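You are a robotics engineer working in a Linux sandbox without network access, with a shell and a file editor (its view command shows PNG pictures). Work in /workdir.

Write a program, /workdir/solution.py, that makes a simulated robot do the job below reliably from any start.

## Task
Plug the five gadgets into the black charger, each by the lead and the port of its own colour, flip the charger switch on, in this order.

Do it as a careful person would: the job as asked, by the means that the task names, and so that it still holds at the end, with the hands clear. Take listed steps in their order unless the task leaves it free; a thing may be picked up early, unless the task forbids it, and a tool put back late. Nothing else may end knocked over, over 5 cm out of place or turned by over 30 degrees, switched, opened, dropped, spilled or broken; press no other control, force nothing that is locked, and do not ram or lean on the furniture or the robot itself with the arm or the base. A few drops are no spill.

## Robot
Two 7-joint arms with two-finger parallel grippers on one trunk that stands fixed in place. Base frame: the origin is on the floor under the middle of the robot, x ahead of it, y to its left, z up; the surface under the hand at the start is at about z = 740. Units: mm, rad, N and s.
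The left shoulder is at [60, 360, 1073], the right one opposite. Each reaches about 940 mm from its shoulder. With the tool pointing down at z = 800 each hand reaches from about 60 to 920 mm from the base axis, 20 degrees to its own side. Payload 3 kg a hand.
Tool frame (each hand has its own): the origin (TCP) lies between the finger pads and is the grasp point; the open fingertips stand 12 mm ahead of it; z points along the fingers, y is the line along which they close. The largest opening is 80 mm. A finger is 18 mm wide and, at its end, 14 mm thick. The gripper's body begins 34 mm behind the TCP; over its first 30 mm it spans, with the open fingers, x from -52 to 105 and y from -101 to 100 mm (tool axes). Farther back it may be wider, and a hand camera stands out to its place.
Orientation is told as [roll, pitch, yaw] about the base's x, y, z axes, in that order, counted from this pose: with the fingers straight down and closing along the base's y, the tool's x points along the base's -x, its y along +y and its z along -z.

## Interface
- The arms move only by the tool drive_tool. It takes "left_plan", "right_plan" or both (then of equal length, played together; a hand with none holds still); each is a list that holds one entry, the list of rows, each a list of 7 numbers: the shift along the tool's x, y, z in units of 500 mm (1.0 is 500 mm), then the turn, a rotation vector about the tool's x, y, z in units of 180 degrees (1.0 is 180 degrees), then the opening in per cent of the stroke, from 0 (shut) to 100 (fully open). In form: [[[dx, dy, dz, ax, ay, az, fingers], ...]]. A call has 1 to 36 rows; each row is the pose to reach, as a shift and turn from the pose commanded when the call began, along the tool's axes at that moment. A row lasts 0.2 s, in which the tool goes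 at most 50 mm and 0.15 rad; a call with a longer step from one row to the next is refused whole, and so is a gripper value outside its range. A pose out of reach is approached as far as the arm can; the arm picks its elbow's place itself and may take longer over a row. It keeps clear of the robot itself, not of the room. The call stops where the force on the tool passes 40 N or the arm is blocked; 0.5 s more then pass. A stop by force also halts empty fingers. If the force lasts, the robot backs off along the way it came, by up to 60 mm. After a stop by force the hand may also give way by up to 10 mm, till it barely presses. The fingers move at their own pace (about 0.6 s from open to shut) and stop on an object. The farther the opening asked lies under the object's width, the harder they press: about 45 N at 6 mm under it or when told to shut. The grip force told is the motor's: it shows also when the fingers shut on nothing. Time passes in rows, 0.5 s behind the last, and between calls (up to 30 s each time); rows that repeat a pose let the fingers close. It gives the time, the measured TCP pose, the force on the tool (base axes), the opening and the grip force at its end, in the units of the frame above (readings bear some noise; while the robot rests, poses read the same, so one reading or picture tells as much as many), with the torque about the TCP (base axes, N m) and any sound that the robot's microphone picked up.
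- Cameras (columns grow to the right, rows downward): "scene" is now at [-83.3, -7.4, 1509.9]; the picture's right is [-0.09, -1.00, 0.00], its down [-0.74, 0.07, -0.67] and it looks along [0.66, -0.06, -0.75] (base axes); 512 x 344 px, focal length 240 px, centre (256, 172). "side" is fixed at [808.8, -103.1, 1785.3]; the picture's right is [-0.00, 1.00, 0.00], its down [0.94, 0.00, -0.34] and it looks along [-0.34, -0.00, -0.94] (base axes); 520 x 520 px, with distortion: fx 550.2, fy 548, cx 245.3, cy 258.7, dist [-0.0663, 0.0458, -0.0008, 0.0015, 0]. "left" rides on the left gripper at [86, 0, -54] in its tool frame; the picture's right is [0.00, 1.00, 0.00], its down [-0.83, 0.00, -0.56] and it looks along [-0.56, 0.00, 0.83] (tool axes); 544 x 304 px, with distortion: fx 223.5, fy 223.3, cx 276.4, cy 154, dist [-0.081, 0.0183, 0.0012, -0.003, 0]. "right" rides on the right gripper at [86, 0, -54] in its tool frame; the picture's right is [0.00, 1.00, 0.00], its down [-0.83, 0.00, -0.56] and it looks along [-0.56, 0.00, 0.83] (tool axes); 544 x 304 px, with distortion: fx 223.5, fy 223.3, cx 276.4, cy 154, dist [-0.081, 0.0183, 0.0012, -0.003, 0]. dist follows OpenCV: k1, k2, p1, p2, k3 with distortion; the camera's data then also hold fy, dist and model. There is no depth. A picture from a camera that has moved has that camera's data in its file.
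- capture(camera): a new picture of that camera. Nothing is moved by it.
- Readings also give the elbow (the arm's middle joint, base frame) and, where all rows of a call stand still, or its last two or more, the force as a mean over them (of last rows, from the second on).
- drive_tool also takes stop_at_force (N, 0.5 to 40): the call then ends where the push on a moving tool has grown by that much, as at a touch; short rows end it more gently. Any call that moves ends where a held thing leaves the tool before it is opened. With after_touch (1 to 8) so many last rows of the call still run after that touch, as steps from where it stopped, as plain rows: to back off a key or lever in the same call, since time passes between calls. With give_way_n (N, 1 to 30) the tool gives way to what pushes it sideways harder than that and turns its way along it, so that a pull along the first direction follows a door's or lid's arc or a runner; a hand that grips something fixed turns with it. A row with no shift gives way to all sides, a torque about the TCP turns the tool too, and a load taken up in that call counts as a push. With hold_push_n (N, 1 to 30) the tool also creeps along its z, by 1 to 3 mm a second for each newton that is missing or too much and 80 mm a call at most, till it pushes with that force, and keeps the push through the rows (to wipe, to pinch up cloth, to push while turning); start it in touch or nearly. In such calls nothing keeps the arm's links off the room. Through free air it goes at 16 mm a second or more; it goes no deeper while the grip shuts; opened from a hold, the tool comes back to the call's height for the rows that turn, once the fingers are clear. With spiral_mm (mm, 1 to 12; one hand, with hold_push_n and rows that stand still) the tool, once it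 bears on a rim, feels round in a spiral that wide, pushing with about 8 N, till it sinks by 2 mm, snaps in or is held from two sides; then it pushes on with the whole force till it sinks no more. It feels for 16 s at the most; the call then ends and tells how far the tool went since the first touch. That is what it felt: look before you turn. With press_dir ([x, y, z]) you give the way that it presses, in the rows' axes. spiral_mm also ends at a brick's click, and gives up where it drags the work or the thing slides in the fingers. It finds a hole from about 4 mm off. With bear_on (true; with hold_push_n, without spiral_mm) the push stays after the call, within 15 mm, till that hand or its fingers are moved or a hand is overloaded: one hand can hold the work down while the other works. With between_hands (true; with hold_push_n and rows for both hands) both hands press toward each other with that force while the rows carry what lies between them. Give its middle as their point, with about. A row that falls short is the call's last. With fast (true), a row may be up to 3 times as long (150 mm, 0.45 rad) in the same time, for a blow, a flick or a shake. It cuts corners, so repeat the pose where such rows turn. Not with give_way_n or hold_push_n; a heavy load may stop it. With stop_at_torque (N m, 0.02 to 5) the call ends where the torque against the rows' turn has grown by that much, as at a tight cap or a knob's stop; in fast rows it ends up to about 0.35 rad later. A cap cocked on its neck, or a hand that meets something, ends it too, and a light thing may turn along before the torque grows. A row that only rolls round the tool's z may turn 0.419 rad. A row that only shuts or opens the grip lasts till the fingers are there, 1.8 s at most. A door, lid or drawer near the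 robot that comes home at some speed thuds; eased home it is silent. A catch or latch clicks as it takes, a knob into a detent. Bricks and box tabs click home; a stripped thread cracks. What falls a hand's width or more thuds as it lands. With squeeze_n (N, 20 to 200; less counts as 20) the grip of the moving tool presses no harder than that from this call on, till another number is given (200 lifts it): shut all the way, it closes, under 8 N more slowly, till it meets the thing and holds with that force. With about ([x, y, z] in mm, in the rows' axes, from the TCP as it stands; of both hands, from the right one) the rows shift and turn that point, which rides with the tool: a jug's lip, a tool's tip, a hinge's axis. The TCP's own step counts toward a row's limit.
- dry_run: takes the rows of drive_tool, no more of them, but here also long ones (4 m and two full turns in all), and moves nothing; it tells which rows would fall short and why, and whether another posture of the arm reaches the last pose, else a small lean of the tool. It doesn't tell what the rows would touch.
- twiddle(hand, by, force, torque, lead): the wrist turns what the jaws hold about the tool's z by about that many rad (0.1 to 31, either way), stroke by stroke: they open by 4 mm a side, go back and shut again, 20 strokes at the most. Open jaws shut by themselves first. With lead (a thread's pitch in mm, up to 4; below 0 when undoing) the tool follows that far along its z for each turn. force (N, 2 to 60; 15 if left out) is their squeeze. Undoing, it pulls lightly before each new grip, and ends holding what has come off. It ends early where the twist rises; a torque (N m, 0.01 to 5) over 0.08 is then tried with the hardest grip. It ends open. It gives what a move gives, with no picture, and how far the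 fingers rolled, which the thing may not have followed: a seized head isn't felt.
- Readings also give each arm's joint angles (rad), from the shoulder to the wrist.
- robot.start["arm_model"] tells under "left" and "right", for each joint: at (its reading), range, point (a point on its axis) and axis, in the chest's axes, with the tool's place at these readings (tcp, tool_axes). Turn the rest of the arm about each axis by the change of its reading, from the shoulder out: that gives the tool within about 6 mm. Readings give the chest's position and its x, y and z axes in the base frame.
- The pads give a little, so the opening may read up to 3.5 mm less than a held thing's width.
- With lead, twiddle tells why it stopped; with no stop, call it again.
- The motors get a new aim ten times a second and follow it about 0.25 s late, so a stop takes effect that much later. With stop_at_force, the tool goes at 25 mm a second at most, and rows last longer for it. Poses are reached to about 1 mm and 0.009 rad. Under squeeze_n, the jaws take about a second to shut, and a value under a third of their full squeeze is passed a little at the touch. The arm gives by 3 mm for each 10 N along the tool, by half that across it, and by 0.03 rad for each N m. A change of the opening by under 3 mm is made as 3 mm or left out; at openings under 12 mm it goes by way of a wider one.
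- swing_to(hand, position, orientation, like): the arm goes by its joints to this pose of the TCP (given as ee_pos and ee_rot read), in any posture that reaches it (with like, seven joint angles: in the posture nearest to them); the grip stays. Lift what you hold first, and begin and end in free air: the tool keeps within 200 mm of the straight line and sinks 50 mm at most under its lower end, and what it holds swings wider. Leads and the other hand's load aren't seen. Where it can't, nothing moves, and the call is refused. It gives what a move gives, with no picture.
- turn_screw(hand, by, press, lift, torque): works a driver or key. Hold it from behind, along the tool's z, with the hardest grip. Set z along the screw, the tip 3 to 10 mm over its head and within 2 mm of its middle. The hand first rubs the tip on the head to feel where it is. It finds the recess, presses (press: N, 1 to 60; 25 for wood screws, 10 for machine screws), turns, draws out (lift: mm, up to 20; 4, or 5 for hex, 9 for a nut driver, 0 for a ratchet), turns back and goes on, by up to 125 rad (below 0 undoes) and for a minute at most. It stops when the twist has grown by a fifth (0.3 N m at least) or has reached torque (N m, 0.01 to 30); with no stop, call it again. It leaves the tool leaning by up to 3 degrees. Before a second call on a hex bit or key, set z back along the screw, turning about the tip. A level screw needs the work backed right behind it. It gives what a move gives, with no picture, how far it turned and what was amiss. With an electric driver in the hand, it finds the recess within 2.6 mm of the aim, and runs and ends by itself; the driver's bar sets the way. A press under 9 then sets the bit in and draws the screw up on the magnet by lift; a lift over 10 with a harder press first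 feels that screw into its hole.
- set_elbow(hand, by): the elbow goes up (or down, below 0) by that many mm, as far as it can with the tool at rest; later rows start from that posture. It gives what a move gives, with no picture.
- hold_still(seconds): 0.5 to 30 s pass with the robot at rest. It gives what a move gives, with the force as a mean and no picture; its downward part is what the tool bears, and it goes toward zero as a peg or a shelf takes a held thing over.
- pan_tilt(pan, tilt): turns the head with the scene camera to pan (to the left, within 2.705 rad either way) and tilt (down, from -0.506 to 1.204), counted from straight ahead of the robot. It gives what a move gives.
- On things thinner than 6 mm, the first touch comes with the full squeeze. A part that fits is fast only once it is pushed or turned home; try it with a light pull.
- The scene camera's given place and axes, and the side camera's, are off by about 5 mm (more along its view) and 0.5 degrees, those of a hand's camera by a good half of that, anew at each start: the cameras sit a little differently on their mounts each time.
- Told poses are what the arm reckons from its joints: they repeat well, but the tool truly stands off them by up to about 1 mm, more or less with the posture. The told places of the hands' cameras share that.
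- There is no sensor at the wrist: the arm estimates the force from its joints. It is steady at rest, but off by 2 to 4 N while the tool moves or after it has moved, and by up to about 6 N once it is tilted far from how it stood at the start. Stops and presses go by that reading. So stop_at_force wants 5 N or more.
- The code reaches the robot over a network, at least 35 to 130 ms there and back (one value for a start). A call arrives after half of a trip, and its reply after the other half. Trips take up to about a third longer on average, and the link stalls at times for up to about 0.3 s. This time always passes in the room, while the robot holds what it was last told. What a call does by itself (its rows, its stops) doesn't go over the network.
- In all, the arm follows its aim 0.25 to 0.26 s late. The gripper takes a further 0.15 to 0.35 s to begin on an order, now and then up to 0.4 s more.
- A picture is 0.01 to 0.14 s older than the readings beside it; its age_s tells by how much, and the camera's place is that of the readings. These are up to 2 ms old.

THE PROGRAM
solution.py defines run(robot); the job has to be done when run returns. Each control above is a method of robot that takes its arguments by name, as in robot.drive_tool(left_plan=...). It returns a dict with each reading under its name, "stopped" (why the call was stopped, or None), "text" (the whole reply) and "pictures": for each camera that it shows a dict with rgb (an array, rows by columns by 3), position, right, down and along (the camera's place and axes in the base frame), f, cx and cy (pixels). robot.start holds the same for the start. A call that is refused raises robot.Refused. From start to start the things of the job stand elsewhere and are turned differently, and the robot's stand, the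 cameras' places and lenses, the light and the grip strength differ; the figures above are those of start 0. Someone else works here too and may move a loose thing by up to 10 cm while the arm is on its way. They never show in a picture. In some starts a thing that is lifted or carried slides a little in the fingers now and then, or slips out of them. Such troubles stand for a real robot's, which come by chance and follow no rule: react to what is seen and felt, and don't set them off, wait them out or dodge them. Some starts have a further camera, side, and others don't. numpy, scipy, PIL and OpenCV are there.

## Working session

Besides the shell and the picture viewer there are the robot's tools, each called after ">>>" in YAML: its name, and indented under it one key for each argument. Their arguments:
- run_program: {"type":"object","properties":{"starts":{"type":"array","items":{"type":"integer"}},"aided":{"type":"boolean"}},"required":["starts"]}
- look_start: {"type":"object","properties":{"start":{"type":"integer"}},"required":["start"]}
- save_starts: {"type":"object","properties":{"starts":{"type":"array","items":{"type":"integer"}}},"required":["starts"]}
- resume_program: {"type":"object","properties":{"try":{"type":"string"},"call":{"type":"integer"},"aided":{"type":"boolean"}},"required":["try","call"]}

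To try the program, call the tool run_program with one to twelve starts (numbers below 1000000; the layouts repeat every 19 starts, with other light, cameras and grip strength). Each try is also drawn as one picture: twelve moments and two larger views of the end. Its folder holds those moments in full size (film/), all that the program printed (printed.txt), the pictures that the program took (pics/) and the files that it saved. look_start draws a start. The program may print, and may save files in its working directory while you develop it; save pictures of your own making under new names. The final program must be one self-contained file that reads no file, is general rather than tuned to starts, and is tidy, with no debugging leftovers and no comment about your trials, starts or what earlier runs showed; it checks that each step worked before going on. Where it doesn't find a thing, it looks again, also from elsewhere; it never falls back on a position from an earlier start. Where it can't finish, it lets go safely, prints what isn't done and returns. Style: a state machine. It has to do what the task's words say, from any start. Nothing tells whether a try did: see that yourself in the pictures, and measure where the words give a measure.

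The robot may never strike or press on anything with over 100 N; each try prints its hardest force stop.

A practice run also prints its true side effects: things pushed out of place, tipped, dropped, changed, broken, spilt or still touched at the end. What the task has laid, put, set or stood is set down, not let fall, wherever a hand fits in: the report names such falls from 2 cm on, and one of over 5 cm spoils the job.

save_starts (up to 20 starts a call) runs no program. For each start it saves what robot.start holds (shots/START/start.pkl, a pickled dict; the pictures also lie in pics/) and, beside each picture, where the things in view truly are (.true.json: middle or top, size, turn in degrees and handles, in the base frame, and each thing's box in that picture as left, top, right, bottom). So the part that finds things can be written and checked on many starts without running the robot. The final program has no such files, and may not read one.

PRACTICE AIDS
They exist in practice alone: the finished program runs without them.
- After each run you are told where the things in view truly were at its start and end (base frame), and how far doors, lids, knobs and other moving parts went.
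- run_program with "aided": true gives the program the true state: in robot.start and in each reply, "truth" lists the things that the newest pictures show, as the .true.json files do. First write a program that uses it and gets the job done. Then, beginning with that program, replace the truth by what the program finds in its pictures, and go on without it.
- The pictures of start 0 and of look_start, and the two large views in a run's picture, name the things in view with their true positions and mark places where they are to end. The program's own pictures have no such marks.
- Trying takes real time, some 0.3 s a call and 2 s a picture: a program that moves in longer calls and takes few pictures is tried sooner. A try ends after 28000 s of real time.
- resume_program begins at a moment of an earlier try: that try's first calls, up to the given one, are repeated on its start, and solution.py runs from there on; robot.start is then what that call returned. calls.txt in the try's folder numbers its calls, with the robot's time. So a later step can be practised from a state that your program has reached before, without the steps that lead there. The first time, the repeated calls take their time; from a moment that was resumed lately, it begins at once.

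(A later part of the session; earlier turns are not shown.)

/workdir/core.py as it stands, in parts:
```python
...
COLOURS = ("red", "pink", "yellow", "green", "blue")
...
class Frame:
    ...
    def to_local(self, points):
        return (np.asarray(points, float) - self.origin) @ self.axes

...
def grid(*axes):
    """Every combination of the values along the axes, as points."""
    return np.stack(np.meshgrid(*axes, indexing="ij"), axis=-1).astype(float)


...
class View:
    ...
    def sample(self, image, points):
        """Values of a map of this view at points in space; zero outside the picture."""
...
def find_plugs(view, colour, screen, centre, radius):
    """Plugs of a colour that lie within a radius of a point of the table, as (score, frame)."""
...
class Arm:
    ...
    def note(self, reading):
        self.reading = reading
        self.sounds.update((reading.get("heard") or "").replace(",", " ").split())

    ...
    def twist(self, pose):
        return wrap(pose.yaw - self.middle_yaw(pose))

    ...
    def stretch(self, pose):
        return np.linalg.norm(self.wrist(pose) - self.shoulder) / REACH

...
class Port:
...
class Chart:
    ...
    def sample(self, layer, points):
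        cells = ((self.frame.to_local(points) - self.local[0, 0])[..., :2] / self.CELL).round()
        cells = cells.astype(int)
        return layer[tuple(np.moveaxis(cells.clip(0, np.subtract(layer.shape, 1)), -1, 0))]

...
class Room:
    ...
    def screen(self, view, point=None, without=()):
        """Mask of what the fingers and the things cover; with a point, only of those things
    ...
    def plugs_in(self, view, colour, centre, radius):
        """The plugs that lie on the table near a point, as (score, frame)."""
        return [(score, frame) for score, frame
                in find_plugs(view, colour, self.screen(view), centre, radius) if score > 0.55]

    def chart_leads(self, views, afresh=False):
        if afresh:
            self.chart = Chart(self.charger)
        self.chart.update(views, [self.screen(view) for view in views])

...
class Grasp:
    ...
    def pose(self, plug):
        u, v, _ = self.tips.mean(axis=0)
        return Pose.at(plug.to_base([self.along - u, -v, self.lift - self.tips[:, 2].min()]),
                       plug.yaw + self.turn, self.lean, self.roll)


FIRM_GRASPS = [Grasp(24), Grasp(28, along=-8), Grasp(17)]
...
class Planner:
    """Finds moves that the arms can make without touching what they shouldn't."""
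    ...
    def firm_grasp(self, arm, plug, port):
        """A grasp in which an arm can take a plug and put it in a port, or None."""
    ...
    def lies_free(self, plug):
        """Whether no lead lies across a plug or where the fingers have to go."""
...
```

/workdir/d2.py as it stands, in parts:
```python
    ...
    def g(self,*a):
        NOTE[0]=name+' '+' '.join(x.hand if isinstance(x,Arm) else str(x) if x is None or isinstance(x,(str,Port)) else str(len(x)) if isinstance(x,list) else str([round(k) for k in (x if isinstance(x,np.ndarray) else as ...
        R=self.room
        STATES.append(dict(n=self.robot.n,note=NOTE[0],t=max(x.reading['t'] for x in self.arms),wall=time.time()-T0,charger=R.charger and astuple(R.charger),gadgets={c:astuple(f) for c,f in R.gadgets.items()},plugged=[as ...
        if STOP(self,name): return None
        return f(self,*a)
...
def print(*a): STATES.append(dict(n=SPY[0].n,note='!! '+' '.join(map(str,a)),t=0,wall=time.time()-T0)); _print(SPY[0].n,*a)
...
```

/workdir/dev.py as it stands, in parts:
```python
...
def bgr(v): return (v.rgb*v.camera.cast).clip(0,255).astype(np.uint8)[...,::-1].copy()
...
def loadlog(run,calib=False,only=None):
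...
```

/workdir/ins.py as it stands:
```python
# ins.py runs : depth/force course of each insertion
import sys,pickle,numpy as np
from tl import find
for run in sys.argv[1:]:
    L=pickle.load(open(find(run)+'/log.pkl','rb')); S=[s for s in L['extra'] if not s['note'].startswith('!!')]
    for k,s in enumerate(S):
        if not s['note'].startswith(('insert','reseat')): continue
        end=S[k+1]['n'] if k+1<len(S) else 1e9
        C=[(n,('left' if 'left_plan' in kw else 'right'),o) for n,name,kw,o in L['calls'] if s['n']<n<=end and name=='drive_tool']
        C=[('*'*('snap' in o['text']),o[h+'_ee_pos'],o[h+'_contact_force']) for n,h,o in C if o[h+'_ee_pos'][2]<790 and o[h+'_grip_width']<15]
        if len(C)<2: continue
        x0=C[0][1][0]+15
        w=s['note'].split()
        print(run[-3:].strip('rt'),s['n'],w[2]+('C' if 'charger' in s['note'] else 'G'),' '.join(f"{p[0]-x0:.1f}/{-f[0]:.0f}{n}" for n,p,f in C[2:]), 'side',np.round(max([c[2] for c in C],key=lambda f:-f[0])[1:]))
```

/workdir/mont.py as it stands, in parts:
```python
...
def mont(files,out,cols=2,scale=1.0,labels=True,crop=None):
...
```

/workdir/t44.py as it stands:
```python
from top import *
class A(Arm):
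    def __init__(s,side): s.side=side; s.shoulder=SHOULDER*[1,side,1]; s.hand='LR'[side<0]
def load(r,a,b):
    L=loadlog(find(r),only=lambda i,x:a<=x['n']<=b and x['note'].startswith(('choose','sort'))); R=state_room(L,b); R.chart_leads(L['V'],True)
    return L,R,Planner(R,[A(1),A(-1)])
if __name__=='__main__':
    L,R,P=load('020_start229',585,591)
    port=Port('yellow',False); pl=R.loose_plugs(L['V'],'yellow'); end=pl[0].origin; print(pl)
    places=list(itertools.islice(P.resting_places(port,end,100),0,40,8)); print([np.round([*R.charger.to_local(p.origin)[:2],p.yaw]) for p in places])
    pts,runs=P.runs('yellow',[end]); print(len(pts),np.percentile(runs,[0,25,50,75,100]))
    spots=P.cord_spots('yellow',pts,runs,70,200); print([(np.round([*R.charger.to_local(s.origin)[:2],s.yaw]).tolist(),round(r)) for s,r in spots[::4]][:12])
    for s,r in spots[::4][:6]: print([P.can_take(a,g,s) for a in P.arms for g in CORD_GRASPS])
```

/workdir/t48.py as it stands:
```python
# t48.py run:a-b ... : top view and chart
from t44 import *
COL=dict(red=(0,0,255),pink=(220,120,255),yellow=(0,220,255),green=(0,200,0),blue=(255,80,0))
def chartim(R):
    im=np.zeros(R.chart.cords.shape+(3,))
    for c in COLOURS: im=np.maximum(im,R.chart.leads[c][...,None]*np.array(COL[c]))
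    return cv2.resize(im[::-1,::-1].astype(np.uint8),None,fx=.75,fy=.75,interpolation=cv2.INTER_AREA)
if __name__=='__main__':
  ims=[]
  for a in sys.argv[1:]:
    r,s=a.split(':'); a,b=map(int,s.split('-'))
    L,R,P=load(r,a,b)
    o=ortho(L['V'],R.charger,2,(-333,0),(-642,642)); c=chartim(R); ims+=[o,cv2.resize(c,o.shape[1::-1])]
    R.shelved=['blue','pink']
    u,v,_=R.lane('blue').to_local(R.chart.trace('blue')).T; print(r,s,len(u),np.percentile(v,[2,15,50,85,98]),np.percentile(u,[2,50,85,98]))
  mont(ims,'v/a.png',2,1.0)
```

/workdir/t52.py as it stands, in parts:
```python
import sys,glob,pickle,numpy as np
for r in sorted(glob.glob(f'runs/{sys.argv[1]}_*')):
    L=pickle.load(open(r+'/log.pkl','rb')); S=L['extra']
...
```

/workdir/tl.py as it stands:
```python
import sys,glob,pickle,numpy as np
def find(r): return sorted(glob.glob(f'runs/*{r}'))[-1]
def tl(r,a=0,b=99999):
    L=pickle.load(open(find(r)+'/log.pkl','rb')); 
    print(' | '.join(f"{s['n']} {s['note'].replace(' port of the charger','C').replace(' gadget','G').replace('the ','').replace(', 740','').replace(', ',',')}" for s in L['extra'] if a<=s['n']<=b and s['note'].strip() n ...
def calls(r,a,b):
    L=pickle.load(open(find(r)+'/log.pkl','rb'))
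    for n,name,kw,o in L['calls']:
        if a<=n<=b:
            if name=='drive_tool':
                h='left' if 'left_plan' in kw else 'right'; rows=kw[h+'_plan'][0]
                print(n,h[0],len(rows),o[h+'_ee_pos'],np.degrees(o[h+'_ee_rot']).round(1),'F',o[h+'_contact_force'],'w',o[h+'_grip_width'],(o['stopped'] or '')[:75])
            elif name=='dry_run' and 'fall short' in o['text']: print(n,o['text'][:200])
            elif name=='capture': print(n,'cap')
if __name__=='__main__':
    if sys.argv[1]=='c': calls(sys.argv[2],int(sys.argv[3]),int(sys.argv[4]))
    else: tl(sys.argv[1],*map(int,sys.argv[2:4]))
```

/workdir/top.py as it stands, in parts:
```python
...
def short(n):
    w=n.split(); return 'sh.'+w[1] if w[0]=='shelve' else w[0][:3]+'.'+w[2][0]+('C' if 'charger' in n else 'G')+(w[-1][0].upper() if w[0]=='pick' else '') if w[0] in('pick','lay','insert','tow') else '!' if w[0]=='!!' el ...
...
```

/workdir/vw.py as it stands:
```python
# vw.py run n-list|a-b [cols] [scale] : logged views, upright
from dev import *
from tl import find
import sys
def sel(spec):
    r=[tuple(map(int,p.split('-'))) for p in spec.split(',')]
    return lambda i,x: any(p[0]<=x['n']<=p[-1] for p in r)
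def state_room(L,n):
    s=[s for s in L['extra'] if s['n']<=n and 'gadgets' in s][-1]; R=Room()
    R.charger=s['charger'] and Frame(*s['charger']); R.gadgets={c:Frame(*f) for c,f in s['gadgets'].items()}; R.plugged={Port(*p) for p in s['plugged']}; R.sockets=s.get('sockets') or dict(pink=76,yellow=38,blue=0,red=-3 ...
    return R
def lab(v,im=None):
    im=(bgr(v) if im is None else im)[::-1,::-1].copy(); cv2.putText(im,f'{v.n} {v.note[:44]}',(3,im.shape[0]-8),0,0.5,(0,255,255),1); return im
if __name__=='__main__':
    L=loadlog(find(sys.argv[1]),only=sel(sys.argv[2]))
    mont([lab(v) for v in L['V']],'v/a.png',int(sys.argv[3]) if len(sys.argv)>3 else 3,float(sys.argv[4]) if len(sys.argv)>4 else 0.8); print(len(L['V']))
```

```bash
cd /workdir && python tl.py c 021_start1011 165 170; python tl.py c 021_start1012 414 419;  python tl.py c 021_start1022 186 191; python tl.py c 021_start1024 1268 1273; python tl.py c 021_start1007 132 136; python - <<'E'
import pickle
L=pickle.load(open('runs/021_start1011/log.pkl','rb'))
print([o['text'][:420] for n,_,kw,o in L['calls'] if n==168])
E
python ins.py 021_start1011 | tail -32
```

```text
165 l 22 [296.9, 199.8, 804.1] [-1.000e-01 -1.480e+01  1.347e+02] F [-1.0, -0.6, -0.3] w 23.7 
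166 l 1 [296.8, 199.9, 804.0] [-1.000e-01 -1.480e+01  1.348e+02] F [-1.0, -0.8, -0.3] w 23.7 
167 l 3 [296.2, 199.5, 769.1] [-1.000e-01 -1.500e+01  1.349e+02] F [0.2, -1.0, -0.7] w 23.7 
168 l 14 [296.1, 200.0, 754.8] [ 1.000e-01 -1.500e+01  1.348e+02] F [0.5, -0.8, 0.7] w 23.7 stopped in row 12 (left hand): the force on the tool passed its limit at 40
169 l 1 [296.1, 200.0, 754.4] [-1.000e-01 -1.500e+01  1.349e+02] F [-0.9, -1.2, -1.9] w 23.7 
170 l 6 [296.1, 199.9, 754.5] [-1.000e-01 -1.500e+01  1.349e+02] F [-0.7, -1.1, -2.1] w 1.8 
415 r 5 [365.0, -298.4, 802.0] [  0.    0.3 -45.2] F [0.6, -1.0, 0.5] w 23.5 
416 r 3 [366.5, -299.0, 766.9] [  0.    0.3 -45.2] F [0.1, 0.2, 0.3] w 23.5 
417 r 14 [365.8, -298.9, 752.5] [  0.    0.3 -45.2] F [0.2, -1.3, -0.7] w 23.5 stopped in row 13 (right hand): the force on the tool passed its limit at 4
418 r 1 [366.3, -298.8, 752.4] [  0.    0.3 -45.2] F [-0.6, -0.5, 0.4] w 23.5 
419 r 6 [366.3, -298.8, 752.4] [  0.    0.3 -45.2] F [-0.6, -0.5, 0.4] w 2.0 
186 l 22 [325.4, 290.2, 806.3] [-1.000e-01 -1.220e+01 -1.514e+02] F [-0.8, -0.3, 0.1] w 23.7 
187 l 6 [318.6, 289.9, 804.0] [   0.   -15.3 -180. ] F [-0.3, 0.1, 1.4] w 23.7 
188 l 3 [318.3, 289.7, 769.2] [-1.00e-01 -1.49e+01  1.80e+02] F [-2.1, -1.4, 2.3] w 23.7 
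189 l 14 [318.4, 290.1, 754.6] [   0.   -14.9 -180. ] F [-1.3, -1.2, 0.7] w 23.7 stopped in row 12 (left hand): the force on the tool passed its limit at 40
190 l 1 [318.3, 290.1, 754.7] [   0.   -14.9 -180. ] F [-1.3, -1.3, 0.8] w 23.7 
191 l 6 [318.3, 290.1, 754.8] [   0.   -14.9 -180. ] F [-1.3, -1.4, 1.0] w 1.8 
1268 r 3 [453.3, -235.7, 769.1] [ -0.3 -14.9  -1.2] F [-1.1, -1.0, 3.0] w 24.6 
1269 r 14 [453.6, -236.3, 754.4] [ -0.1 -14.9  -1.3] F [-0.7, -1.7, 11.2] w 24.3 
1270 r 2 [453.4, -236.1, 758.2] [ -0.2 -14.9  -1.3] F [-0.1, -0.3, 1.7] w 24.6 
1271 r 6 [453.1, -235.9, 758.5] [ -0.2 -14.8  -1.3] F [-1.0, 0.5, 1.4] w 10.8 stopped in row 1 (right hand): the force on the tool passed its limit at 40
1272 r 3 [452.6, -235.7, 803.1] [ -0.2 -14.9  -1.3] F [0.1, -0.2, 1.2] w 10.8 
132 l 22 [393.7, 503.9, 863.1] [ -0.1 -15.1  93.8] F [-0.3, -0.6, 1.0] w 1.9 
133 l 7 [370.8, 502.1, 767.9] [ -0.2 -15.1  93.8] F [-1.2, 0.2, 1.7] w 1.9 
134 l 4 [370.3, 501.7, 754.4] [ -0.2 -15.1  93.8] F [-1.1, -1.1, 1.6] w 1.9 stopped in row 4 (left hand): the force on the tool passed its limit at 40 
135 l 6 [370.2, 501.7, 754.5] [ -0.2 -15.1  93.8] F [-1.1, -0.9, 1.4] w 23.9 
136 l 3 [370.4, 489.9, 797.5] [ -0.1 -15.1  93.8] F [-1.2, -0.1, 0.3] w 23.9 
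['t: 245.9\nleft_ee_pos: [296.1, 200.0, 754.8]\nleft_ee_rot: [0.002, -0.262, 2.353]\nleft_contact_force: [0.5, -0.8, 0.7]\nleft_moment: [0.03, 0.27, -0.1]\nleft_grip_width: 23.7\nleft_grasp_force: 0.1\nleft_joint angles: [-0.661, 0.574, 0.974, 2.758, -1.152, 0.654, -2.506]\nleft_elbow: [267.9, 436.0, 1312.9]\nright_ee_pos: [589.9, -499.9, 1079.9]\nright_ee_rot: [-0.003, -0.002, -0.002]\nright_contact_force: [-0.2, -1.9, -1.9]\nrig']
011 296 pinkG -7.1/2 -5.2/6 -3.8/10 -3.4/12 -2.6/13 -2.4/14 0.8/11* 1.7/19 1.7/21 1.7/6 side [6. 3.]
011 344 pinkC -6.6/4 -5.3/6 -4.5/9 -4.4/10 -2.7/13 -0.7/14 0.7/14* 0.7/17 0.6/3 side [6. 2.]
011 387 blueG -10.3/7 -9.5/8 -9.4/9 -8.0/13 -7.5/16 -7.4/17 -7.4/4 -14.7/-1 -10.2/3 -8.2/5 -8.2/8 -7.8/14 -7.8/14 -7.7/3 -11.9/-4 -11.9/3 -11.6/6 -11.6/6 -10.0/6 -9.0/8 -9.0/12 -9.0/-2 -14.1/-3 -13.9/4 -13.9/1 -12.3/6 -11.2/8 -10.3/7 -10.3/10 -10.3/-2 -16.7/-1 -13.4/8 -13.4/8 -11.0/6 -9.7/11 -9.0/10 -9.0/10 -9.4/1 side [-10.   2.]
011 612 blueG -10.2/7 -9.0/4 -9.0/6 -7.2/9 -6.3/11 -5.9/12 -5.9/13 -5.3/20 -5.3/20 -4.4/23 -1.3/17* -0.4/24 -0.4/28 -1.2/2 side [-7.  5.]
011 657 blueC -8.1/7 -7.0/9 -6.7/10 -3.9/11 -1.6/12* -1.6/18 -1.6/5 side [-1. -3.]
011 716 yellowC -8.0/2 -5.8/7 -4.9/8 -4.5/11 -4.2/12 -3.1/15 -1.0/15 0.4/14* 0.5/20 0.5/3 side [4. 6.]
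011 759 yellowG -9.0/6 -8.5/10 -7.5/10 -7.4/13 -6.6/16 -6.5/18 -5.6/22 -3.9/18 -2.4/18* -2.0/20 -1.9/23 -2.0/4 side [4. 6.]
011 803 greenC -6.9/5 -5.7/10 -4.8/10 -3.2/9 -1.9/10* -0.4/10 -0.4/13 -0.4/6 side [4. 4.]
011 866 greenG -9.0/5 -8.5/9 -8.2/9 -5.4/12 -3.2/12* -3.2/19 -3.2/3 side [-2.  1.]
011 910 redC -7.1/4 -5.2/5 -4.7/7 -4.6/8 -3.3/15 -2.7/17 -2.6/18 0.7/16* 1.4/24 1.4/24 1.3/4 side [7. 4.]
011 977 redG -11.4/8 -11.3/9 -9.6/15 -9.2/18 -9.1/20 -9.1/4 -14.8/-0 -10.4/3 -9.5/12 -9.5/12 -9.2/20 -9.2/6 -13.1/-4 -13.0/7 -13.0/7 -10.3/6 -9.2/12 -9.0/16 -9.0/-0 -16.8/1 -10.8/1 -9.7/6 -9.7/9 -9.6/18 -9.9/2 -15.3/1 -11.0/5 -10.2/8 -9.7/10 -9.6/12 -9.5/19 -10.2/4 side [ 0. -2.]
011 1316 redG -8.8/6 -8.1/8 -7.8/10 -6.1/14 -5.6/17 -5.6/19 -2.2/18* -1.1/22 -1.1/26 -1.2/4 side [-1.  0.]
```

```bash
cd /workdir && cat > t53.py <<'E'
from vw import *
ims=[]
for a in sys.argv[1:]:
    r,s=a.split(':')
    L=loadlog(find(r),only=lambda i,x:sel(s)(i,x) and x['note'].startswith('insert') and x['opening']<20)
    for v in L['V']:
        im=bgr(v)[::-1,::-1][:170,190:400]; im=cv2.resize(im,None,fx=2,fy=2,interpolation=cv2.INTER_CUBIC); cv2.putText(im,f'{r[-4:]} {v.n} w{v.opening}',(3,330),0,0.6,(0,255,255),1); ims.append(im)
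mont(ims,'v/a.png',4,1.0)
E
python t53.py 021_start1011:387-400,612-625,977-990,1316-1325 021_start1019:850-862,1055-1068
```

```text
(no output)
```

View /workdir/v/a.png

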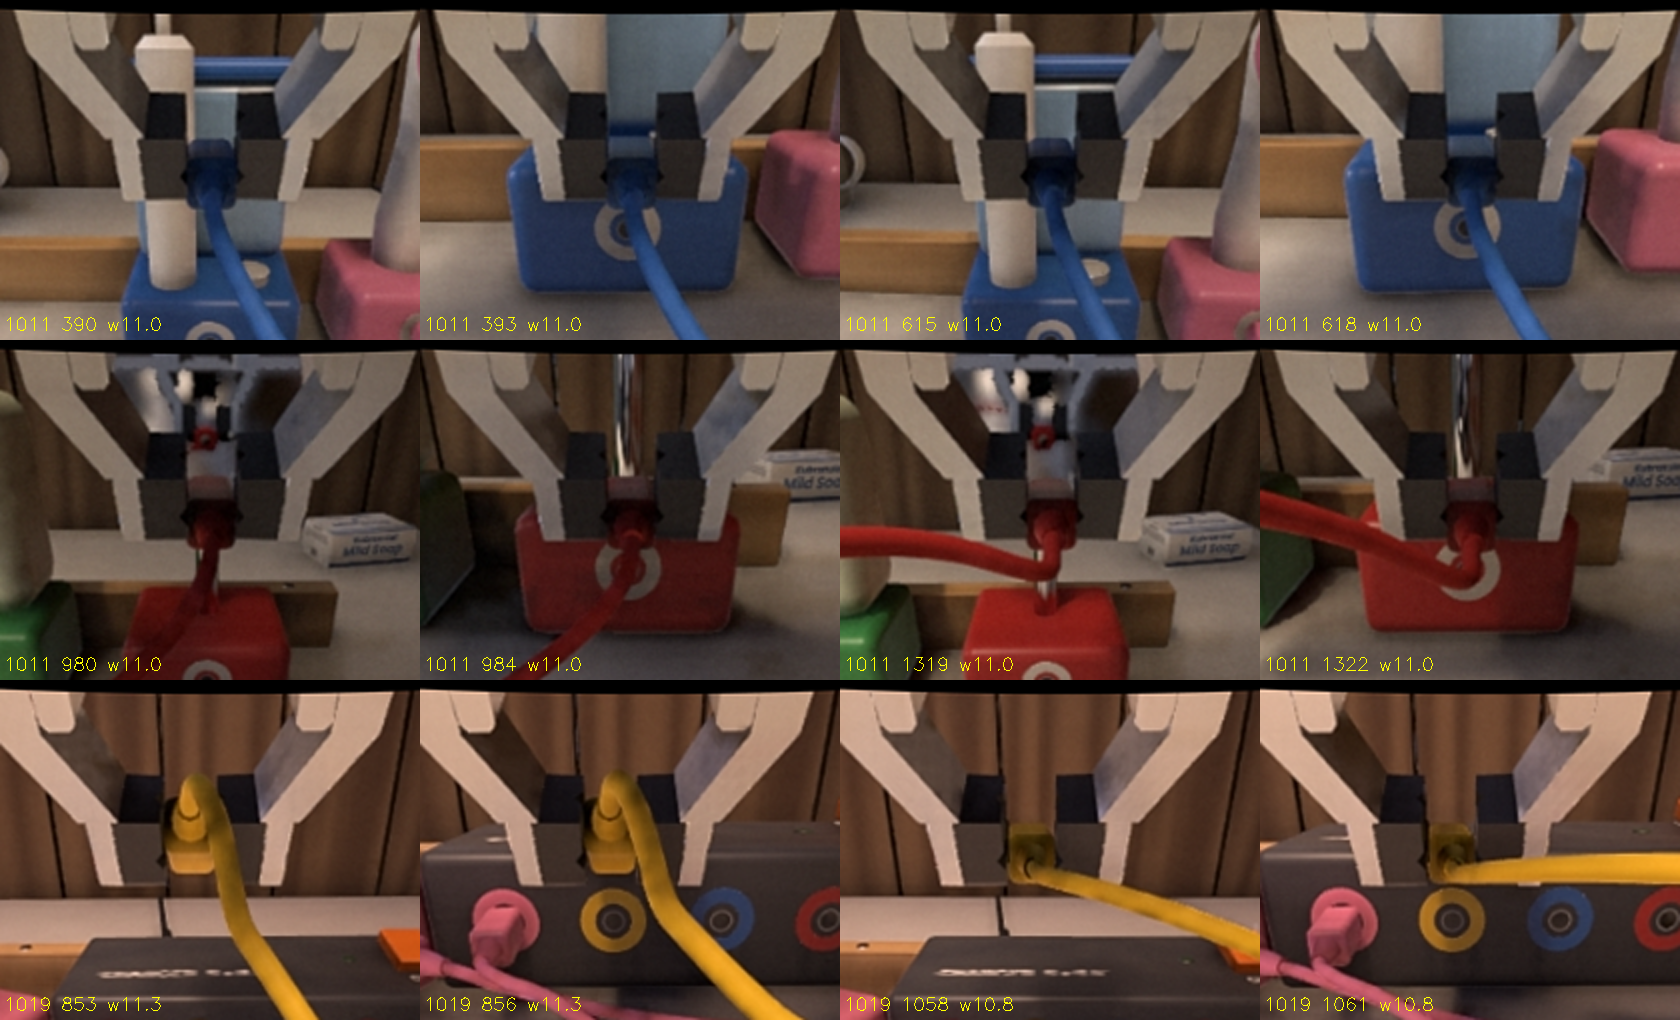

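```bash
cd /workdir && python tl.py c 021_start1011 393 434 | sed 's/e-0[0-9]//g' | cut -c1-110; echo; python tl.py c 021_start1011 618 636 | cut -c1-110; python - <<'E'
import pickle,numpy as np
L=pickle.load(open('runs/021_start1011/log.pkl','rb'))
for s in L['extra']:
    if s.get('gadgets') and s['n'] in (387,434,585,599,612,645,977,1019,1079,1101,1339): print(s['n'],np.round(s['gadgets']['blue'],1),np.round(s['gadgets']['red'],1))
print({v['hand']:v['mount'].round(2) for v in L['views']})
E
grep -il "blue" runs/021_start1011/*.txt runs/021_start1011/*.json 2>/dev/null; ls runs/021_start1011
```

```text
393 cap
394 r 4 [576.2, 286.7, 778.0] [  0.  -24.   -0.1] F [0.1, 0.2, -0.3] w 11.0 
395 r 3 [580.0, 287.1, 778.6] [  0.  -23.9   0. ] F [-4.2, 0.7, -0.4] w 11.0 
396 r 3 [580.9, 286.8, 778.7] [  0.  -23.9   0. ] F [-7.4, -1.2, 0.5] w 11.0 
397 r 2 [581.7, 286.8, 778.7] [ -0.1 -23.8  -0.1] F [-8.4, -1.1, -1.2] w 11.0 
398 r 2 [581.8, 286.8, 778.8] [ -0.1 -23.8  -0.1] F [-8.8, -1.4, -1.3] w 11.0 
399 r 3 [583.2, 287.1, 778.8] [ -0.2 -23.7  -0.2] F [-12.8, -6.4, 2.1] w 11.0 
400 r 2 [583.7, 287.3, 778.8] [ -0.3 -23.7  -0.3] F [-15.6, -8.4, 1.9] w 11.0 
401 r 2 [583.8, 287.2, 778.9] [ -0.3 -23.6  -0.3] F [-16.9, -9.6, 2.5] w 11.0 
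402 r 3 [583.8, 286.8, 778.7] [  0.  -23.9   0. ] F [-3.6, 0.5, -1.1] w 11.0 
403 r 2 [576.5, 286.2, 779.7] [  0.  -23.8  -0.1] F [1.1, -0.4, -4.1] w 11.0 
404 r 3 [581.0, 286.9, 781.1] [  0.  -23.8  -0.1] F [-3.2, -0.6, -6.0] w 11.0 
405 r 3 [583.0, 286.6, 779.4] [  0.  -23.9   0.4] F [-5.0, 0.4, -3.0] w 11.0 
406 r 2 [583.0, 286.8, 779.3] [ -0.1 -23.7   0.3] F [-8.2, -1.8, -3.2] w 11.0 
407 r 3 [583.4, 286.9, 779.0] [ -0.2 -23.5   0.3] F [-13.7, -6.8, -0.9] w 11.0 
408 r 2 [583.4, 286.9, 779.0] [ -0.2 -23.5   0.3] F [-13.6, -6.7, -1.0] w 11.0 
409 r 3 [583.5, 286.7, 778.9] [  0.  -23.8   0.4] F [-2.6, -0.9, -3.6] w 11.0 
410 r 2 [579.3, 285.9, 778.3] [  0.1 -24.5   0.2] F [4.1, -0.8, -1.2] w 11.0 
411 r 2 [579.3, 286.8, 778.4] [  0.1 -24.4  -0.4] F [-2.9, -5.4, 6.5] w 11.0 
412 r 2 [579.6, 287.7, 778.4] [  0.2 -24.4  -0.3] F [-5.7, -5.3, 5.1] w 11.0 
413 r 2 [579.6, 287.7, 778.4] [  0.2 -24.4  -0.3] F [-5.6, -5.2, 5.1] w 11.0 
414 r 3 [581.2, 288.7, 778.2] [  0.2 -24.3  -0.2] F [-6.1, -4.5, 5.9] w 11.0 
415 r 2 [582.2, 288.9, 778.2] [  0.3 -24.3  -0.1] F [-8.0, -3.4, 4.5] w 11.0 
416 r 2 [582.2, 289.2, 778.3] [  0.2 -24.   -0.5] F [-12.1, -6.6, 5.5] w 11.0 
417 r 3 [582.2, 288.7, 778.1] [  0.5 -24.3  -0.1] F [2.0, 3.1, 2.0] w 11.0 
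418 r 2 [577.1, 289.0, 778.2] [  0.3 -24.   -0.4] F [3.0, -1.5, -2.8] w 11.0 
419 r 3 [577.3, 290.4, 778.5] [  0.2 -23.9  -0.3] F [-3.7, -4.9, 2.1] w 11.0 
420 r 2 [577.3, 290.3, 778.4] [  0.3 -24.   -0.2] F [-0.7, -2.8, 0.7] w 11.0 
421 r 3 [578.9, 291.1, 778.4] [  0.2 -23.9  -0.3] F [-6.4, -3.6, 2.1] w 11.0 
422 r 2 [580.0, 291.2, 778.3] [  0.3 -23.9  -0.2] F [-8.1, -2.1, 2.2] w 11.0 
423 r 2 [580.9, 291.4, 778.4] [  0.2 -23.8  -0.2] F [-7.4, -3.6, 2.4] w 11.0 
424 r 2 [580.9, 291.5, 778.4] [  0.2 -23.8  -0.2] F [-9.9, -5.0, 3.4] w 11.0 
425 r 3 [580.9, 290.3, 778.4] [  0.  -23.9   0.2] F [2.5, 2.7, 2.3] w 11.0 
426 r 2 [574.5, 285.4, 778.3] [ -0.1 -23.8   0.1] F [0.8, -1.4, 1.0] w 11.0 
427 r 4 [577.8, 285.4, 778.3] [  0.  -24.    0.2] F [-7.9, -0.2, 3.2] w 11.0 
428 r 2 [577.8, 285.4, 778.3] [  0.  -24.    0.2] F [-7.9, -0.2, 3.1] w 11.0 
429 r 3 [580.2, 285.5, 778.0] [  0.  -24.    0.3] F [-5.8, 1.1, 2.9] w 11.0 
430 r 3 [581.5, 286.0, 778.3] [  0.  -23.9   0.2] F [-10.8, -1.0, 2.7] w 11.0 
431 r 2 [582.2, 286.6, 778.2] [  0.  -23.9   0.3] F [-10.0, 0.6, 3.7] w 11.0 
432 r 2 [582.2, 286.6, 778.2] [  0.1 -23.9   0.3] F [-10.4, 0.1, 4.1] w 11.0 
433 r 3 [581.8, 285.4, 778.2] [  0.1 -24.1   0.3] F [-0.9, 4.5, -0.3] w 11.0 
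434 r 8 [521.2, 285.3, 796.2] [ -0.1 -23.9   0.1] F [0.4, 0.9, -2.8] w 11.0 

618 cap
619 r 4 [572.3, 283.2, 778.0] [ -0.2 -24.1   0.3] F [-1.9, 1.0, -2.3] w 11.0 
620 r 3 [575.5, 284.1, 778.6] [ -0.2 -24.2   0.2] F [-5.1, -0.7, -0.2] w 11.0 
621 r 2 [577.1, 284.5, 778.6] [ -0.2 -24.1   0.3] F [-7.3, -2.2, -1.7] w 11.0 
622 r 2 [578.3, 285.4, 778.7] [  0.  -24.1   0.2] F [-4.5, 2.0, -2.3] w 11.0 
623 r 2 [578.3, 285.4, 778.8] [  0.  -24.    0.2] F [-5.9, 3.1, -2.6] w 11.0 
624 r 3 [580.1, 286.4, 778.7] [  0.1 -23.9   0.2] F [-8.8, 1.9, -1.4] w 11.0 
625 r 2 [581.0, 287.1, 778.8] [  0.1 -23.9   0.2] F [-10.8, 2.3, -0.7] w 11.0 
626 r 2 [581.4, 287.4, 778.8] [  0.  -23.9   0.2] F [-12.4, 2.0, 0.2] w 11.0 
627 r 2 [581.4, 287.3, 778.8] [  0.1 -23.9   0.3] F [-12.7, 3.2, -0.1] w 11.0 
628 r 3 [582.0, 287.4, 778.9] [ -0.1 -23.7   0.2] F [-20.0, -1.4, 0.8] w 11.0 
629 r 2 [582.0, 287.4, 778.9] [ -0.1 -23.7   0.2] F [-20.1, -1.3, 0.8] w 11.0 
630 r 2 [582.9, 287.3, 779.0] [ -0.2 -23.6   0.1] F [-23.3, -4.8, 1.3] w 11.0 
631 r 2 [586.0, 287.4, 778.7] [ -0.1 -23.8   0.1] F [-16.7, -0.6, 1.2] w 11.0 
632 r 3 [586.9, 287.7, 778.8] [ -0.2 -23.7   0. ] F [-23.7, -3.4, 3.7] w 11.0 
633 r 2 [586.9, 287.7, 778.8] [ -0.3 -23.7   0. ] F [-27.9, -7.1, 4.7] w 11.0 
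634 r 5 [586.1, 285.9, 778.6] [  0.1 -24.    0.3] F [-1.9, 1.5, -2.0] w 11.0 
635 r 6 [587.5, 283.0, 777.4] [  0.1 -24.   -0.2] F [-1.0, -0.4, -2.7] w 23.9 
636 r 3 [569.3, 283.2, 818.6] [  0.1 -24.1  -0.2] F [-1.7, 0.1, -3.2] w 23.9 
387 [6.139e+02 2.879e+02 7.400e+02 7.000e-01] [ 6.198e+02 -3.877e+02  7.400e+02  1.000e-01]
434 [6.167e+02 2.865e+02 7.400e+02 4.000e-01] [ 6.198e+02 -3.877e+02  7.400e+02  1.000e-01]
585 [607.6 284.1 740.    4.3] [ 6.198e+02 -3.877e+02  7.400e+02  1.000e-01]
585 [607.6 284.1 740.    4.3] [ 6.198e+02 -3.877e+02  7.400e+02  1.000e-01]
599 [608.7 284.5 740.    3.9] [ 6.198e+02 -3.877e+02  7.400e+02  1.000e-01]
612 [608.7 284.5 740.    3.9] [ 6.198e+02 -3.877e+02  7.400e+02  1.000e-01]
645 [612.3 283.3 740.    4. ] [ 6.198e+02 -3.877e+02  7.400e+02  1.000e-01]
977 [612.3 283.3 740.    4. ] [ 6.198e+02 -3.877e+02  7.400e+02  1.000e-01]
1019 [612.3 283.3 740.    4. ] [ 6.230e+02 -3.876e+02  7.400e+02 -1.000e-01]
1079 [612.3 283.3 740.    4. ] [ 583.8 -389.9  740.    -1.3]
1079 [612.3 283.3 740.    4. ] [ 583.8 -389.9  740.    -1.3]
1101 [612.3 283.3 740.    4. ] [ 6.205e+02 -3.902e+02  7.400e+02 -4.000e-01]
1339 [612.3 283.3 740.    4. ] [ 622.6 -389.4  740.     0. ]
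1339 [612.3 283.3 740.    4. ] [ 622.6 -389.4  740.     0. ]
{'left': array([ 4.74, -0.12,  5.46,  0.  , -0.  ,  0.05]), 'right': array([ 2.14,  1.12, -3.61,  0.  , -0.02, -0.04])}
runs/021_start1011/printed.txt
calls.txt
film
film.png
log.pkl
pics
printed.txt
solution.py
```

```bash
cd /workdir && for r in runs/019_* runs/020_* runs/021_*; do python ins.py ${r#runs/}; done > v/ins.txt 2>&1; wc -l v/ins.txt; awk '{for(i=4;i<=NF;i++) if($i ~ /^-1[2-9]\./){print; break}}' v/ins.txt | cut -c1-250; python - <<'E'
import re,numpy as np
F=[];D=[]
for l in open('/workdir/v/ins.txt'):
    t=re.findall(r'(-?\d+\.\d)/(-?\d+)(\*?)',l); k=[i for i,x in enumerate(t) if x[2]]
    if k: F.append(max(int(x[1]) for x in t[max(0,k[0]-3):k[0]+1])); D.append(float(t[-1][0]))
print(len(F),np.percentile(F,[0,25,50,75,95,100]),np.percentile(D,[0,5,25,50,75,95,100]))
E
```

```text
263 v/ins.txt
6 835 yellowC -8.7/6 -8.7/9 -8.6/18 -8.7/3 -14.9/-1 -9.9/-3 -7.5/-1 -6.0/3 -5.6/5 -5.5/6 -4.0/12 -1.5/10* 0.1/15 0.1/18 0.2/28 0.1/4 side [5. 8.]
9 661 yellowG -8.0/6 -6.6/10 -6.0/12 -6.0/12 -5.0/18 -2.6/16 -0.9/16* -0.9/22 -0.5/32 -0.4/31 -0.5/5 -14.4/-1 -9.8/3 -6.9/3 -3.4/2 -0.9/6 -0.4/14 -0.4/14 -0.4/22 -0.3/31 -0.8/6 side [0. 3.]
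233 708 yellowG -7.1/5 -6.6/10 -6.2/12 -6.2/12 -5.5/19 -5.5/20 -4.7/26 -4.7/29 -3.9/28 -3.9/31 -4.0/2 -14.6/-1 -10.0/1 -6.1/-1 -5.0/6 -5.0/9 -4.9/18 -4.5/24 -4.4/27 -4.0/30 -4.0/30 -1.0/29 -1.0/3 -1.1/2 -13.2/-4 -12.1/5 -11.1/5 -10.1/4 -9.0/6 -7.5/5 
236 1622 greenC -6.7/2 -6.7/10 -6.5/18 -4.9/22 -4.9/26 -4.9/32 -4.9/5 -15.9/-1 -9.9/-1 -6.7/0 -5.8/7 -5.5/11 -5.5/11 -5.3/17 -5.3/26 -5.2/30 -5.0/35 -5.1/2 -14.7/-2 -10.8/-1 -7.9/2 -7.8/9 -7.8/18 -7.7/27 -7.7/30 -7.9/36 -8.0/2 -15.1/-1 -10.1/-1 -7.2/
239 561 yellowG -7.5/7 -7.5/13 -6.5/18 -6.5/19 -5.5/24 -5.5/27 -5.5/30 -4.6/33 -1.9/31 -1.8/38 -1.9/6 -13.9/-2 -9.7/3 -6.3/2 -3.3/2 -2.5/10 -2.5/13 -1.9/18* -1.1/19 -1.0/21 -1.1/5 side [-5.  1.]
011 387 blueG -10.3/7 -9.5/8 -9.4/9 -8.0/13 -7.5/16 -7.4/17 -7.4/4 -14.7/-1 -10.2/3 -8.2/5 -8.2/8 -7.8/14 -7.8/14 -7.7/3 -11.9/-4 -11.9/3 -11.6/6 -11.6/6 -10.0/6 -9.0/8 -9.0/12 -9.0/-2 -14.1/-3 -13.9/4 -13.9/1 -12.3/6 -11.2/8 -10.3/7 -10.3/10 -10.3/-
011 977 redG -11.4/8 -11.3/9 -9.6/15 -9.2/18 -9.1/20 -9.1/4 -14.8/-0 -10.4/3 -9.5/12 -9.5/12 -9.2/20 -9.2/6 -13.1/-4 -13.0/7 -13.0/7 -10.3/6 -9.2/12 -9.0/16 -9.0/-0 -16.8/1 -10.8/1 -9.7/6 -9.7/9 -9.6/18 -9.9/2 -15.3/1 -11.0/5 -10.2/8 -9.7/10 -9.6/12 
017 821 yellowG -9.6/13 -9.6/23 -9.7/6 -15.2/3 -10.4/3 -8.4/6 -7.3/10 -7.1/12 -7.0/23 -5.5/25 -5.5/28 -4.4/30 -4.4/32 -4.6/4 -13.2/-2 -12.8/7 -11.5/4 -11.5/6 -7.8/7 -5.3/8 -5.2/16 -2.5/18 -0.9/19* -0.8/24 -0.9/1 side [-2.  3.]
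019 850 yellowC -6.2/1 -6.2/7 -6.2/13 -6.0/19 -5.9/22 -5.6/25 -5.6/25 -5.6/-0 -14.5/-1 -9.7/-0 -5.8/-0 -3.3/3 -3.3/8 -3.2/16 -3.2/21 -2.9/24 -2.9/24 -2.8/29 -3.0/3 -15.2/-3 -9.4/-1 -6.0/1 -5.9/8 -5.9/15 -5.8/20 -5.9/23 -5.7/26 -5.7/3 -14.4/-1 -9.6/-0
019 1055 yellowC -0.1/2 5.1/5 8.4/9 8.4/16 8.4/24 8.4/29 8.4/31 8.3/7 -9.1/-2 -7.4/-1 -3.7/0 -0.3/-1 3.5/-1 7.2/1 8.3/4 8.3/6 8.4/12 8.4/20 8.4/23 8.4/28 8.1/0 -12.1/-0 -7.3/0 -4.0/0 -0.6/-1 3.0/-0 6.2/0 8.2/3 8.2/7 8.3/13 8.3/21 8.4/23 8.4/29 8.2/2 
019 1910 yellowG -7.6/6 -6.5/8 -5.9/11 -5.9/11 -5.0/15 -4.5/17 -4.4/18 -2.9/22 -2.6/24 -2.3/26 -2.3/26 -2.0/29 -2.0/33 -2.2/4 -14.3/-2 -9.5/0 -5.9/0 -3.7/4 -3.0/8 -2.8/10 -2.8/16 -1.7/21 -0.8/24* -0.8/26 -1.3/3 side [-6.  8.]
023 1003 greenG -6.8/4 -5.4/7 -5.4/11 -5.1/20 -5.1/20 -3.5/23 -3.5/26 -2.6/30 -2.5/32 -2.6/3 -13.9/-1 -10.8/2 -7.5/2 -4.9/2 -4.2/7 -4.2/10 -3.6/18 -3.6/18 -3.5/24 -3.0/29 -3.0/31 -3.2/3 -14.5/-5 -12.3/4 -12.3/6 -9.0/5 -5.3/4 -3.4/9 -2.9/14 -2.9/16 -0
258 [ 4. 12. 15. 18. 23. 27.] [-5.7 -2.2 -0.4  0.6  1.4  2.4  3.6]
```

```bash
cd /workdir && cat > t54.py <<'E'
# close views at picks that follow a lay and end in another lay / setback
from vw import *
from top import short,ortho
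import glob
ims=[]
for r in sorted(glob.glob(f'runs/{sys.argv[1]}_*')):
    if r[-4:] in sys.argv[3:]: continue
    S=pickle.load(open(r+'/log.pkl','rb'))['extra']
    want=[(b['n'],c['n'],c['note']) for a,b,c in zip(S,S[1:],S[2:]) if a['note'].startswith('lay') and b['note'].startswith('pick') and not c['note'].startswith('insert') and any(k in b['note'] for k in sys.argv[2].split(','))]
    L=loadlog(r,only=lambda i,x:x['note'].startswith('pick') and any(a<x['n']<=b for a,b,_ in want))
    for v in L['V']:
        import re
        x,y,_,yaw=map(int,re.findall(r'-?\d+',v.note)); nx=[c for a,b,c in want if a<v.n<=b][0]
        pts=np.array([x,y,744])+grid(np.arange(70,-130,-1),np.arange(100,-100,-1),[0])[:,:,0]
        im=v.sample(v.rgb,pts); im=(im*150/np.median(im[im>0])).clip(0,255).astype(np.uint8)[...,::-1].copy()
        cv2.arrowedLine(im,(100,70),(int(100-20*np.sin(np.radians(yaw))),int(70-20*np.cos(np.radians(yaw)))),(255,255,255),1)
        cv2.putText(im,f'{r[-4:]} {v.n} {short(v.note)} {nx[:3]}',(2,195),0,0.42,(0,0,255),1); ims.append(im)
mont(ims,'v/a.png',9,1.0); print(len(ims))
E
python t54.py 021 red,green,yellow,pink 1019
```

```text
17
```

View /workdir/v/a.png

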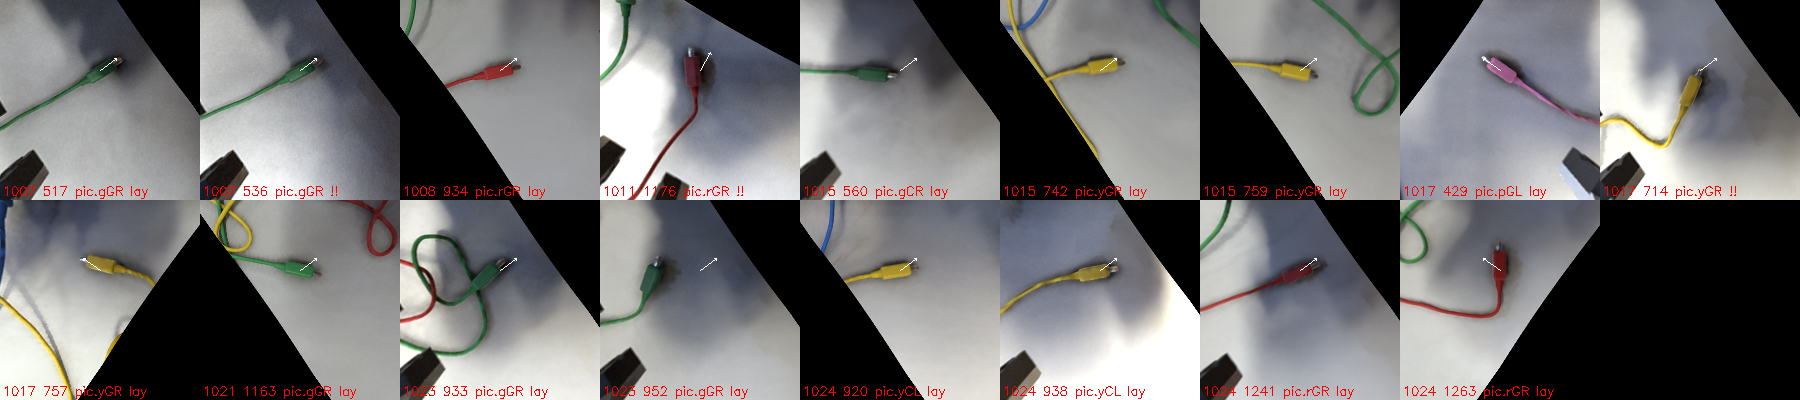

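```bash
cd /workdir && cat > t55.py <<'E'
# why picks after a lay didn't insert
from t44 import *
import glob,re
for r in sorted(glob.glob(f'runs/{sys.argv[1]}_*')):
    if r[-4:] in sys.argv[3:]: continue
    LL=pickle.load(open(r+'/log.pkl','rb')); S=LL['extra']
    want=[(b['n'],c['n'],c['note']) for a,b,c in zip(S,S[1:],S[2:]) if a['note'].startswith('lay') and b['note'].startswith('pick') and not c['note'].startswith('insert') and any(k in b['note'] for k in sys.argv[2].split(','))]
    L=loadlog(r,only=lambda i,x:x['note'].startswith('pick') and any(a<x['n']<=b for a,b,_ in want))
    for v in L['V']:
        x,y,_,yaw=map(int,re.findall(r'-?\d+',v.note)); a,b,nx=[w for w in want if w[0]<v.n<=w[1]][0]
        R=state_room(L,v.n); R.chart_leads([v],True); P=Planner(R,[A(1),A(-1)]); col=v.note.split()[2]; port=Port(col,'charger' in v.note)
        f=R.plugs_in(v,col,np.array([x,y,740.]),60)
        dry=sum(1 for n,name,kw,o in LL['calls'] if a<n<=b and name=='dry_run' and 'fall short' in o['text'])
        if not f: print(r[-4:],v.n,short(v.note),'not found',[round(s,2) for s,_ in find_plugs(v,col,R.screen(v),np.array([x,y,740.]),60)]); continue
        p=f[0][1]; arm=P.arms[v.hand=='right']
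        print(r[-4:],v.n,short(v.note),'uv',R.charger.to_local(p.origin)[:2].round(),'x',round(p.x),'yaw',yaw,round(p.yaw),'free',P.lies_free(p),'firm',[bool(P.firm_grasp(k,p,port)) for k in P.arms],'stretch',[round(arm.stretch(g.pose(p)),3) for g in FIRM_GRASPS],'tw',round(arm.twist(FIRM_GRASPS[0].pose(p))),'dry',dry,nx[-18:])
E
python t55.py 021 red,green,yellow,pink 1019
```

```text
1007 517 pic.gGR uv [ -80. -210.] x 584 yaw -55 -59 free False firm [False, True] stretch [np.float64(0.616), np.float64(0.615), np.float64(0.62)] tw -116 dry 0 [15, 0, 0, -10, 1]
1007 536 pic.gGR uv [ -80. -314.] x 584 yaw -55 -62 free False firm [False, True] stretch [np.float64(0.589), np.float64(0.585), np.float64(0.596)] tw -107 dry 0  green plug alone.
1008 934 pic.rGR uv [ -96. -342.] x 565 yaw -55 -77 free True firm [False, False] stretch [np.float64(0.613), np.float64(0.617), np.float64(0.609)] tw -130 dry 0 ] [0, 0, 0, -3, 1]
1011 1176 pic.rGR not found [np.float64(0.48)]
1015 560 pic.gCR uv [ -83. -154.] x 679 yaw -55 -97 free True firm [False, False] stretch [np.float64(0.9), np.float64(0.916), np.float64(0.878)] tw -165 dry 0 , -10, 180, -3, 1]
1015 742 pic.yGR uv [-120.  -47.] x 642 yaw -55 -80 free True firm [True, False] stretch [np.float64(0.908), np.float64(0.921), np.float64(0.89)] tw -158 dry 0 ] [15, 0, 0, 4, 1]
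1015 759 pic.yGR uv [-156. -100.] x 606 yaw -55 -101 free True firm [True, False] stretch [np.float64(0.863), np.float64(0.882), np.float64(0.835)] tw -176 dry 0 15, 0, 180, -3, 1]
1017 429 pic.pGL uv [-79. 195.] x 686 yaw 55 56 free False firm [True, False] stretch [np.float64(0.729), np.float64(0.724), np.float64(0.738)] tw 107 dry 0 [15, 0, 0, -10, 4]
1017 714 pic.yGR uv [-114. -155.] x 650 yaw -55 -21 free False firm [True, True] stretch [np.float64(0.755), np.float64(0.746), np.float64(0.769)] tw -94 dry 0 t the yellow plug.
1017 757 pic.yGR uv [-74. -77.] x 691 yaw 55 76 free True firm [False, False] stretch [np.float64(0.848), np.float64(0.838), np.float64(0.864)] tw 0 dry 0 15, -10, 0, -3, 1]
1021 1163 pic.gGR uv [-200. -148.] x 513 yaw -55 -101 free True firm [False, False] stretch [np.float64(0.683), np.float64(0.701), np.float64(0.656)] tw -172 dry 0 15, 0, 180, -3, 1]
1023 933 pic.gGR uv [-101. -196.] x 562 yaw -55 -46 free False firm [False, True] stretch [np.float64(0.598), np.float64(0.594), np.float64(0.604)] tw -110 dry 0 ] [15, 0, 0, 4, 1]
1023 952 pic.gGR uv [ -89. -267.] x 573 yaw -55 -20 free False firm [False, True] stretch [np.float64(0.547), np.float64(0.537), np.float64(0.563)] tw -76 dry 0 [15, 0, 0, -10, 1]
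1024 920 pic.yCL uv [-96. -55.] x 566 yaw -55 -80 free True firm [False, False] stretch [np.float64(0.697), np.float64(0.687), np.float64(0.711)] tw 0 dry 0 [15, 10, 0, -3, 1]
1024 938 pic.yCL uv [ -82. -113.] x 580 yaw -55 -81 free True firm [False, False] stretch [np.float64(0.755), np.float64(0.745), np.float64(0.771)] tw 3 dry 0 [15, 10, 0, -3, 1]
1024 1241 pic.rGR uv [-112. -357.] x 550 yaw -55 -68 free False firm [False, True] stretch [np.float64(0.571), np.float64(0.571), np.float64(0.572)] tw -120 dry 0 ] [15, 0, 0, 4, 1]
1024 1263 pic.rGR uv [-196. -285.] x 466 yaw 55 -1 free False firm [False, True] stretch [np.float64(0.421), np.float64(0.413), np.float64(0.434)] tw -64 dry 0 [15, 0, 0, -10, 4]
```

```bash
cd /workdir && cat > t56.py <<'E'
from t48 import *
import re
def panel(v,R,x,y):
    pts=np.array([x,y,744])+grid(np.arange(60,-90,-.75),np.arange(75,-75,-.75),[0])[:,:,0]
    im=v.sample(v.rgb,pts); im=(im*150/np.median(im[im>0])).clip(0,255).astype(np.uint8)[...,::-1].copy()
    c=np.zeros(im.shape)
    for k in COLOURS: c=np.maximum(c,R.chart.sample(R.chart.leads[k],pts)[...,None]*np.array(COL[k]))
    cv2.putText(im,f'{v.n}',(2,195),0,0.42,(0,0,255),1)
    return np.vstack([im,c.astype(np.uint8)])
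CASES='1007:517 1007:536 1017:429 1017:714 1023:952 1024:1241 1024:1263 1011:1176 1023:933'
if __name__=='__main__':
  ims=[]
  for a in CASES.split():
    r,n=a.split(':'); L=loadlog('runs/021_start'+r,only=lambda i,x:x['n']==int(n)); v=L['V'][0]
    x,y,_,yaw=map(int,re.findall(r'-?\d+',v.note)); R=state_room(L,v.n); R.chart_leads([v],True); ims.append(panel(v,R,x,y))
  mont(ims,'v/a.png',9,1.0)
E
python t56.py
```

```text
(no output)
```

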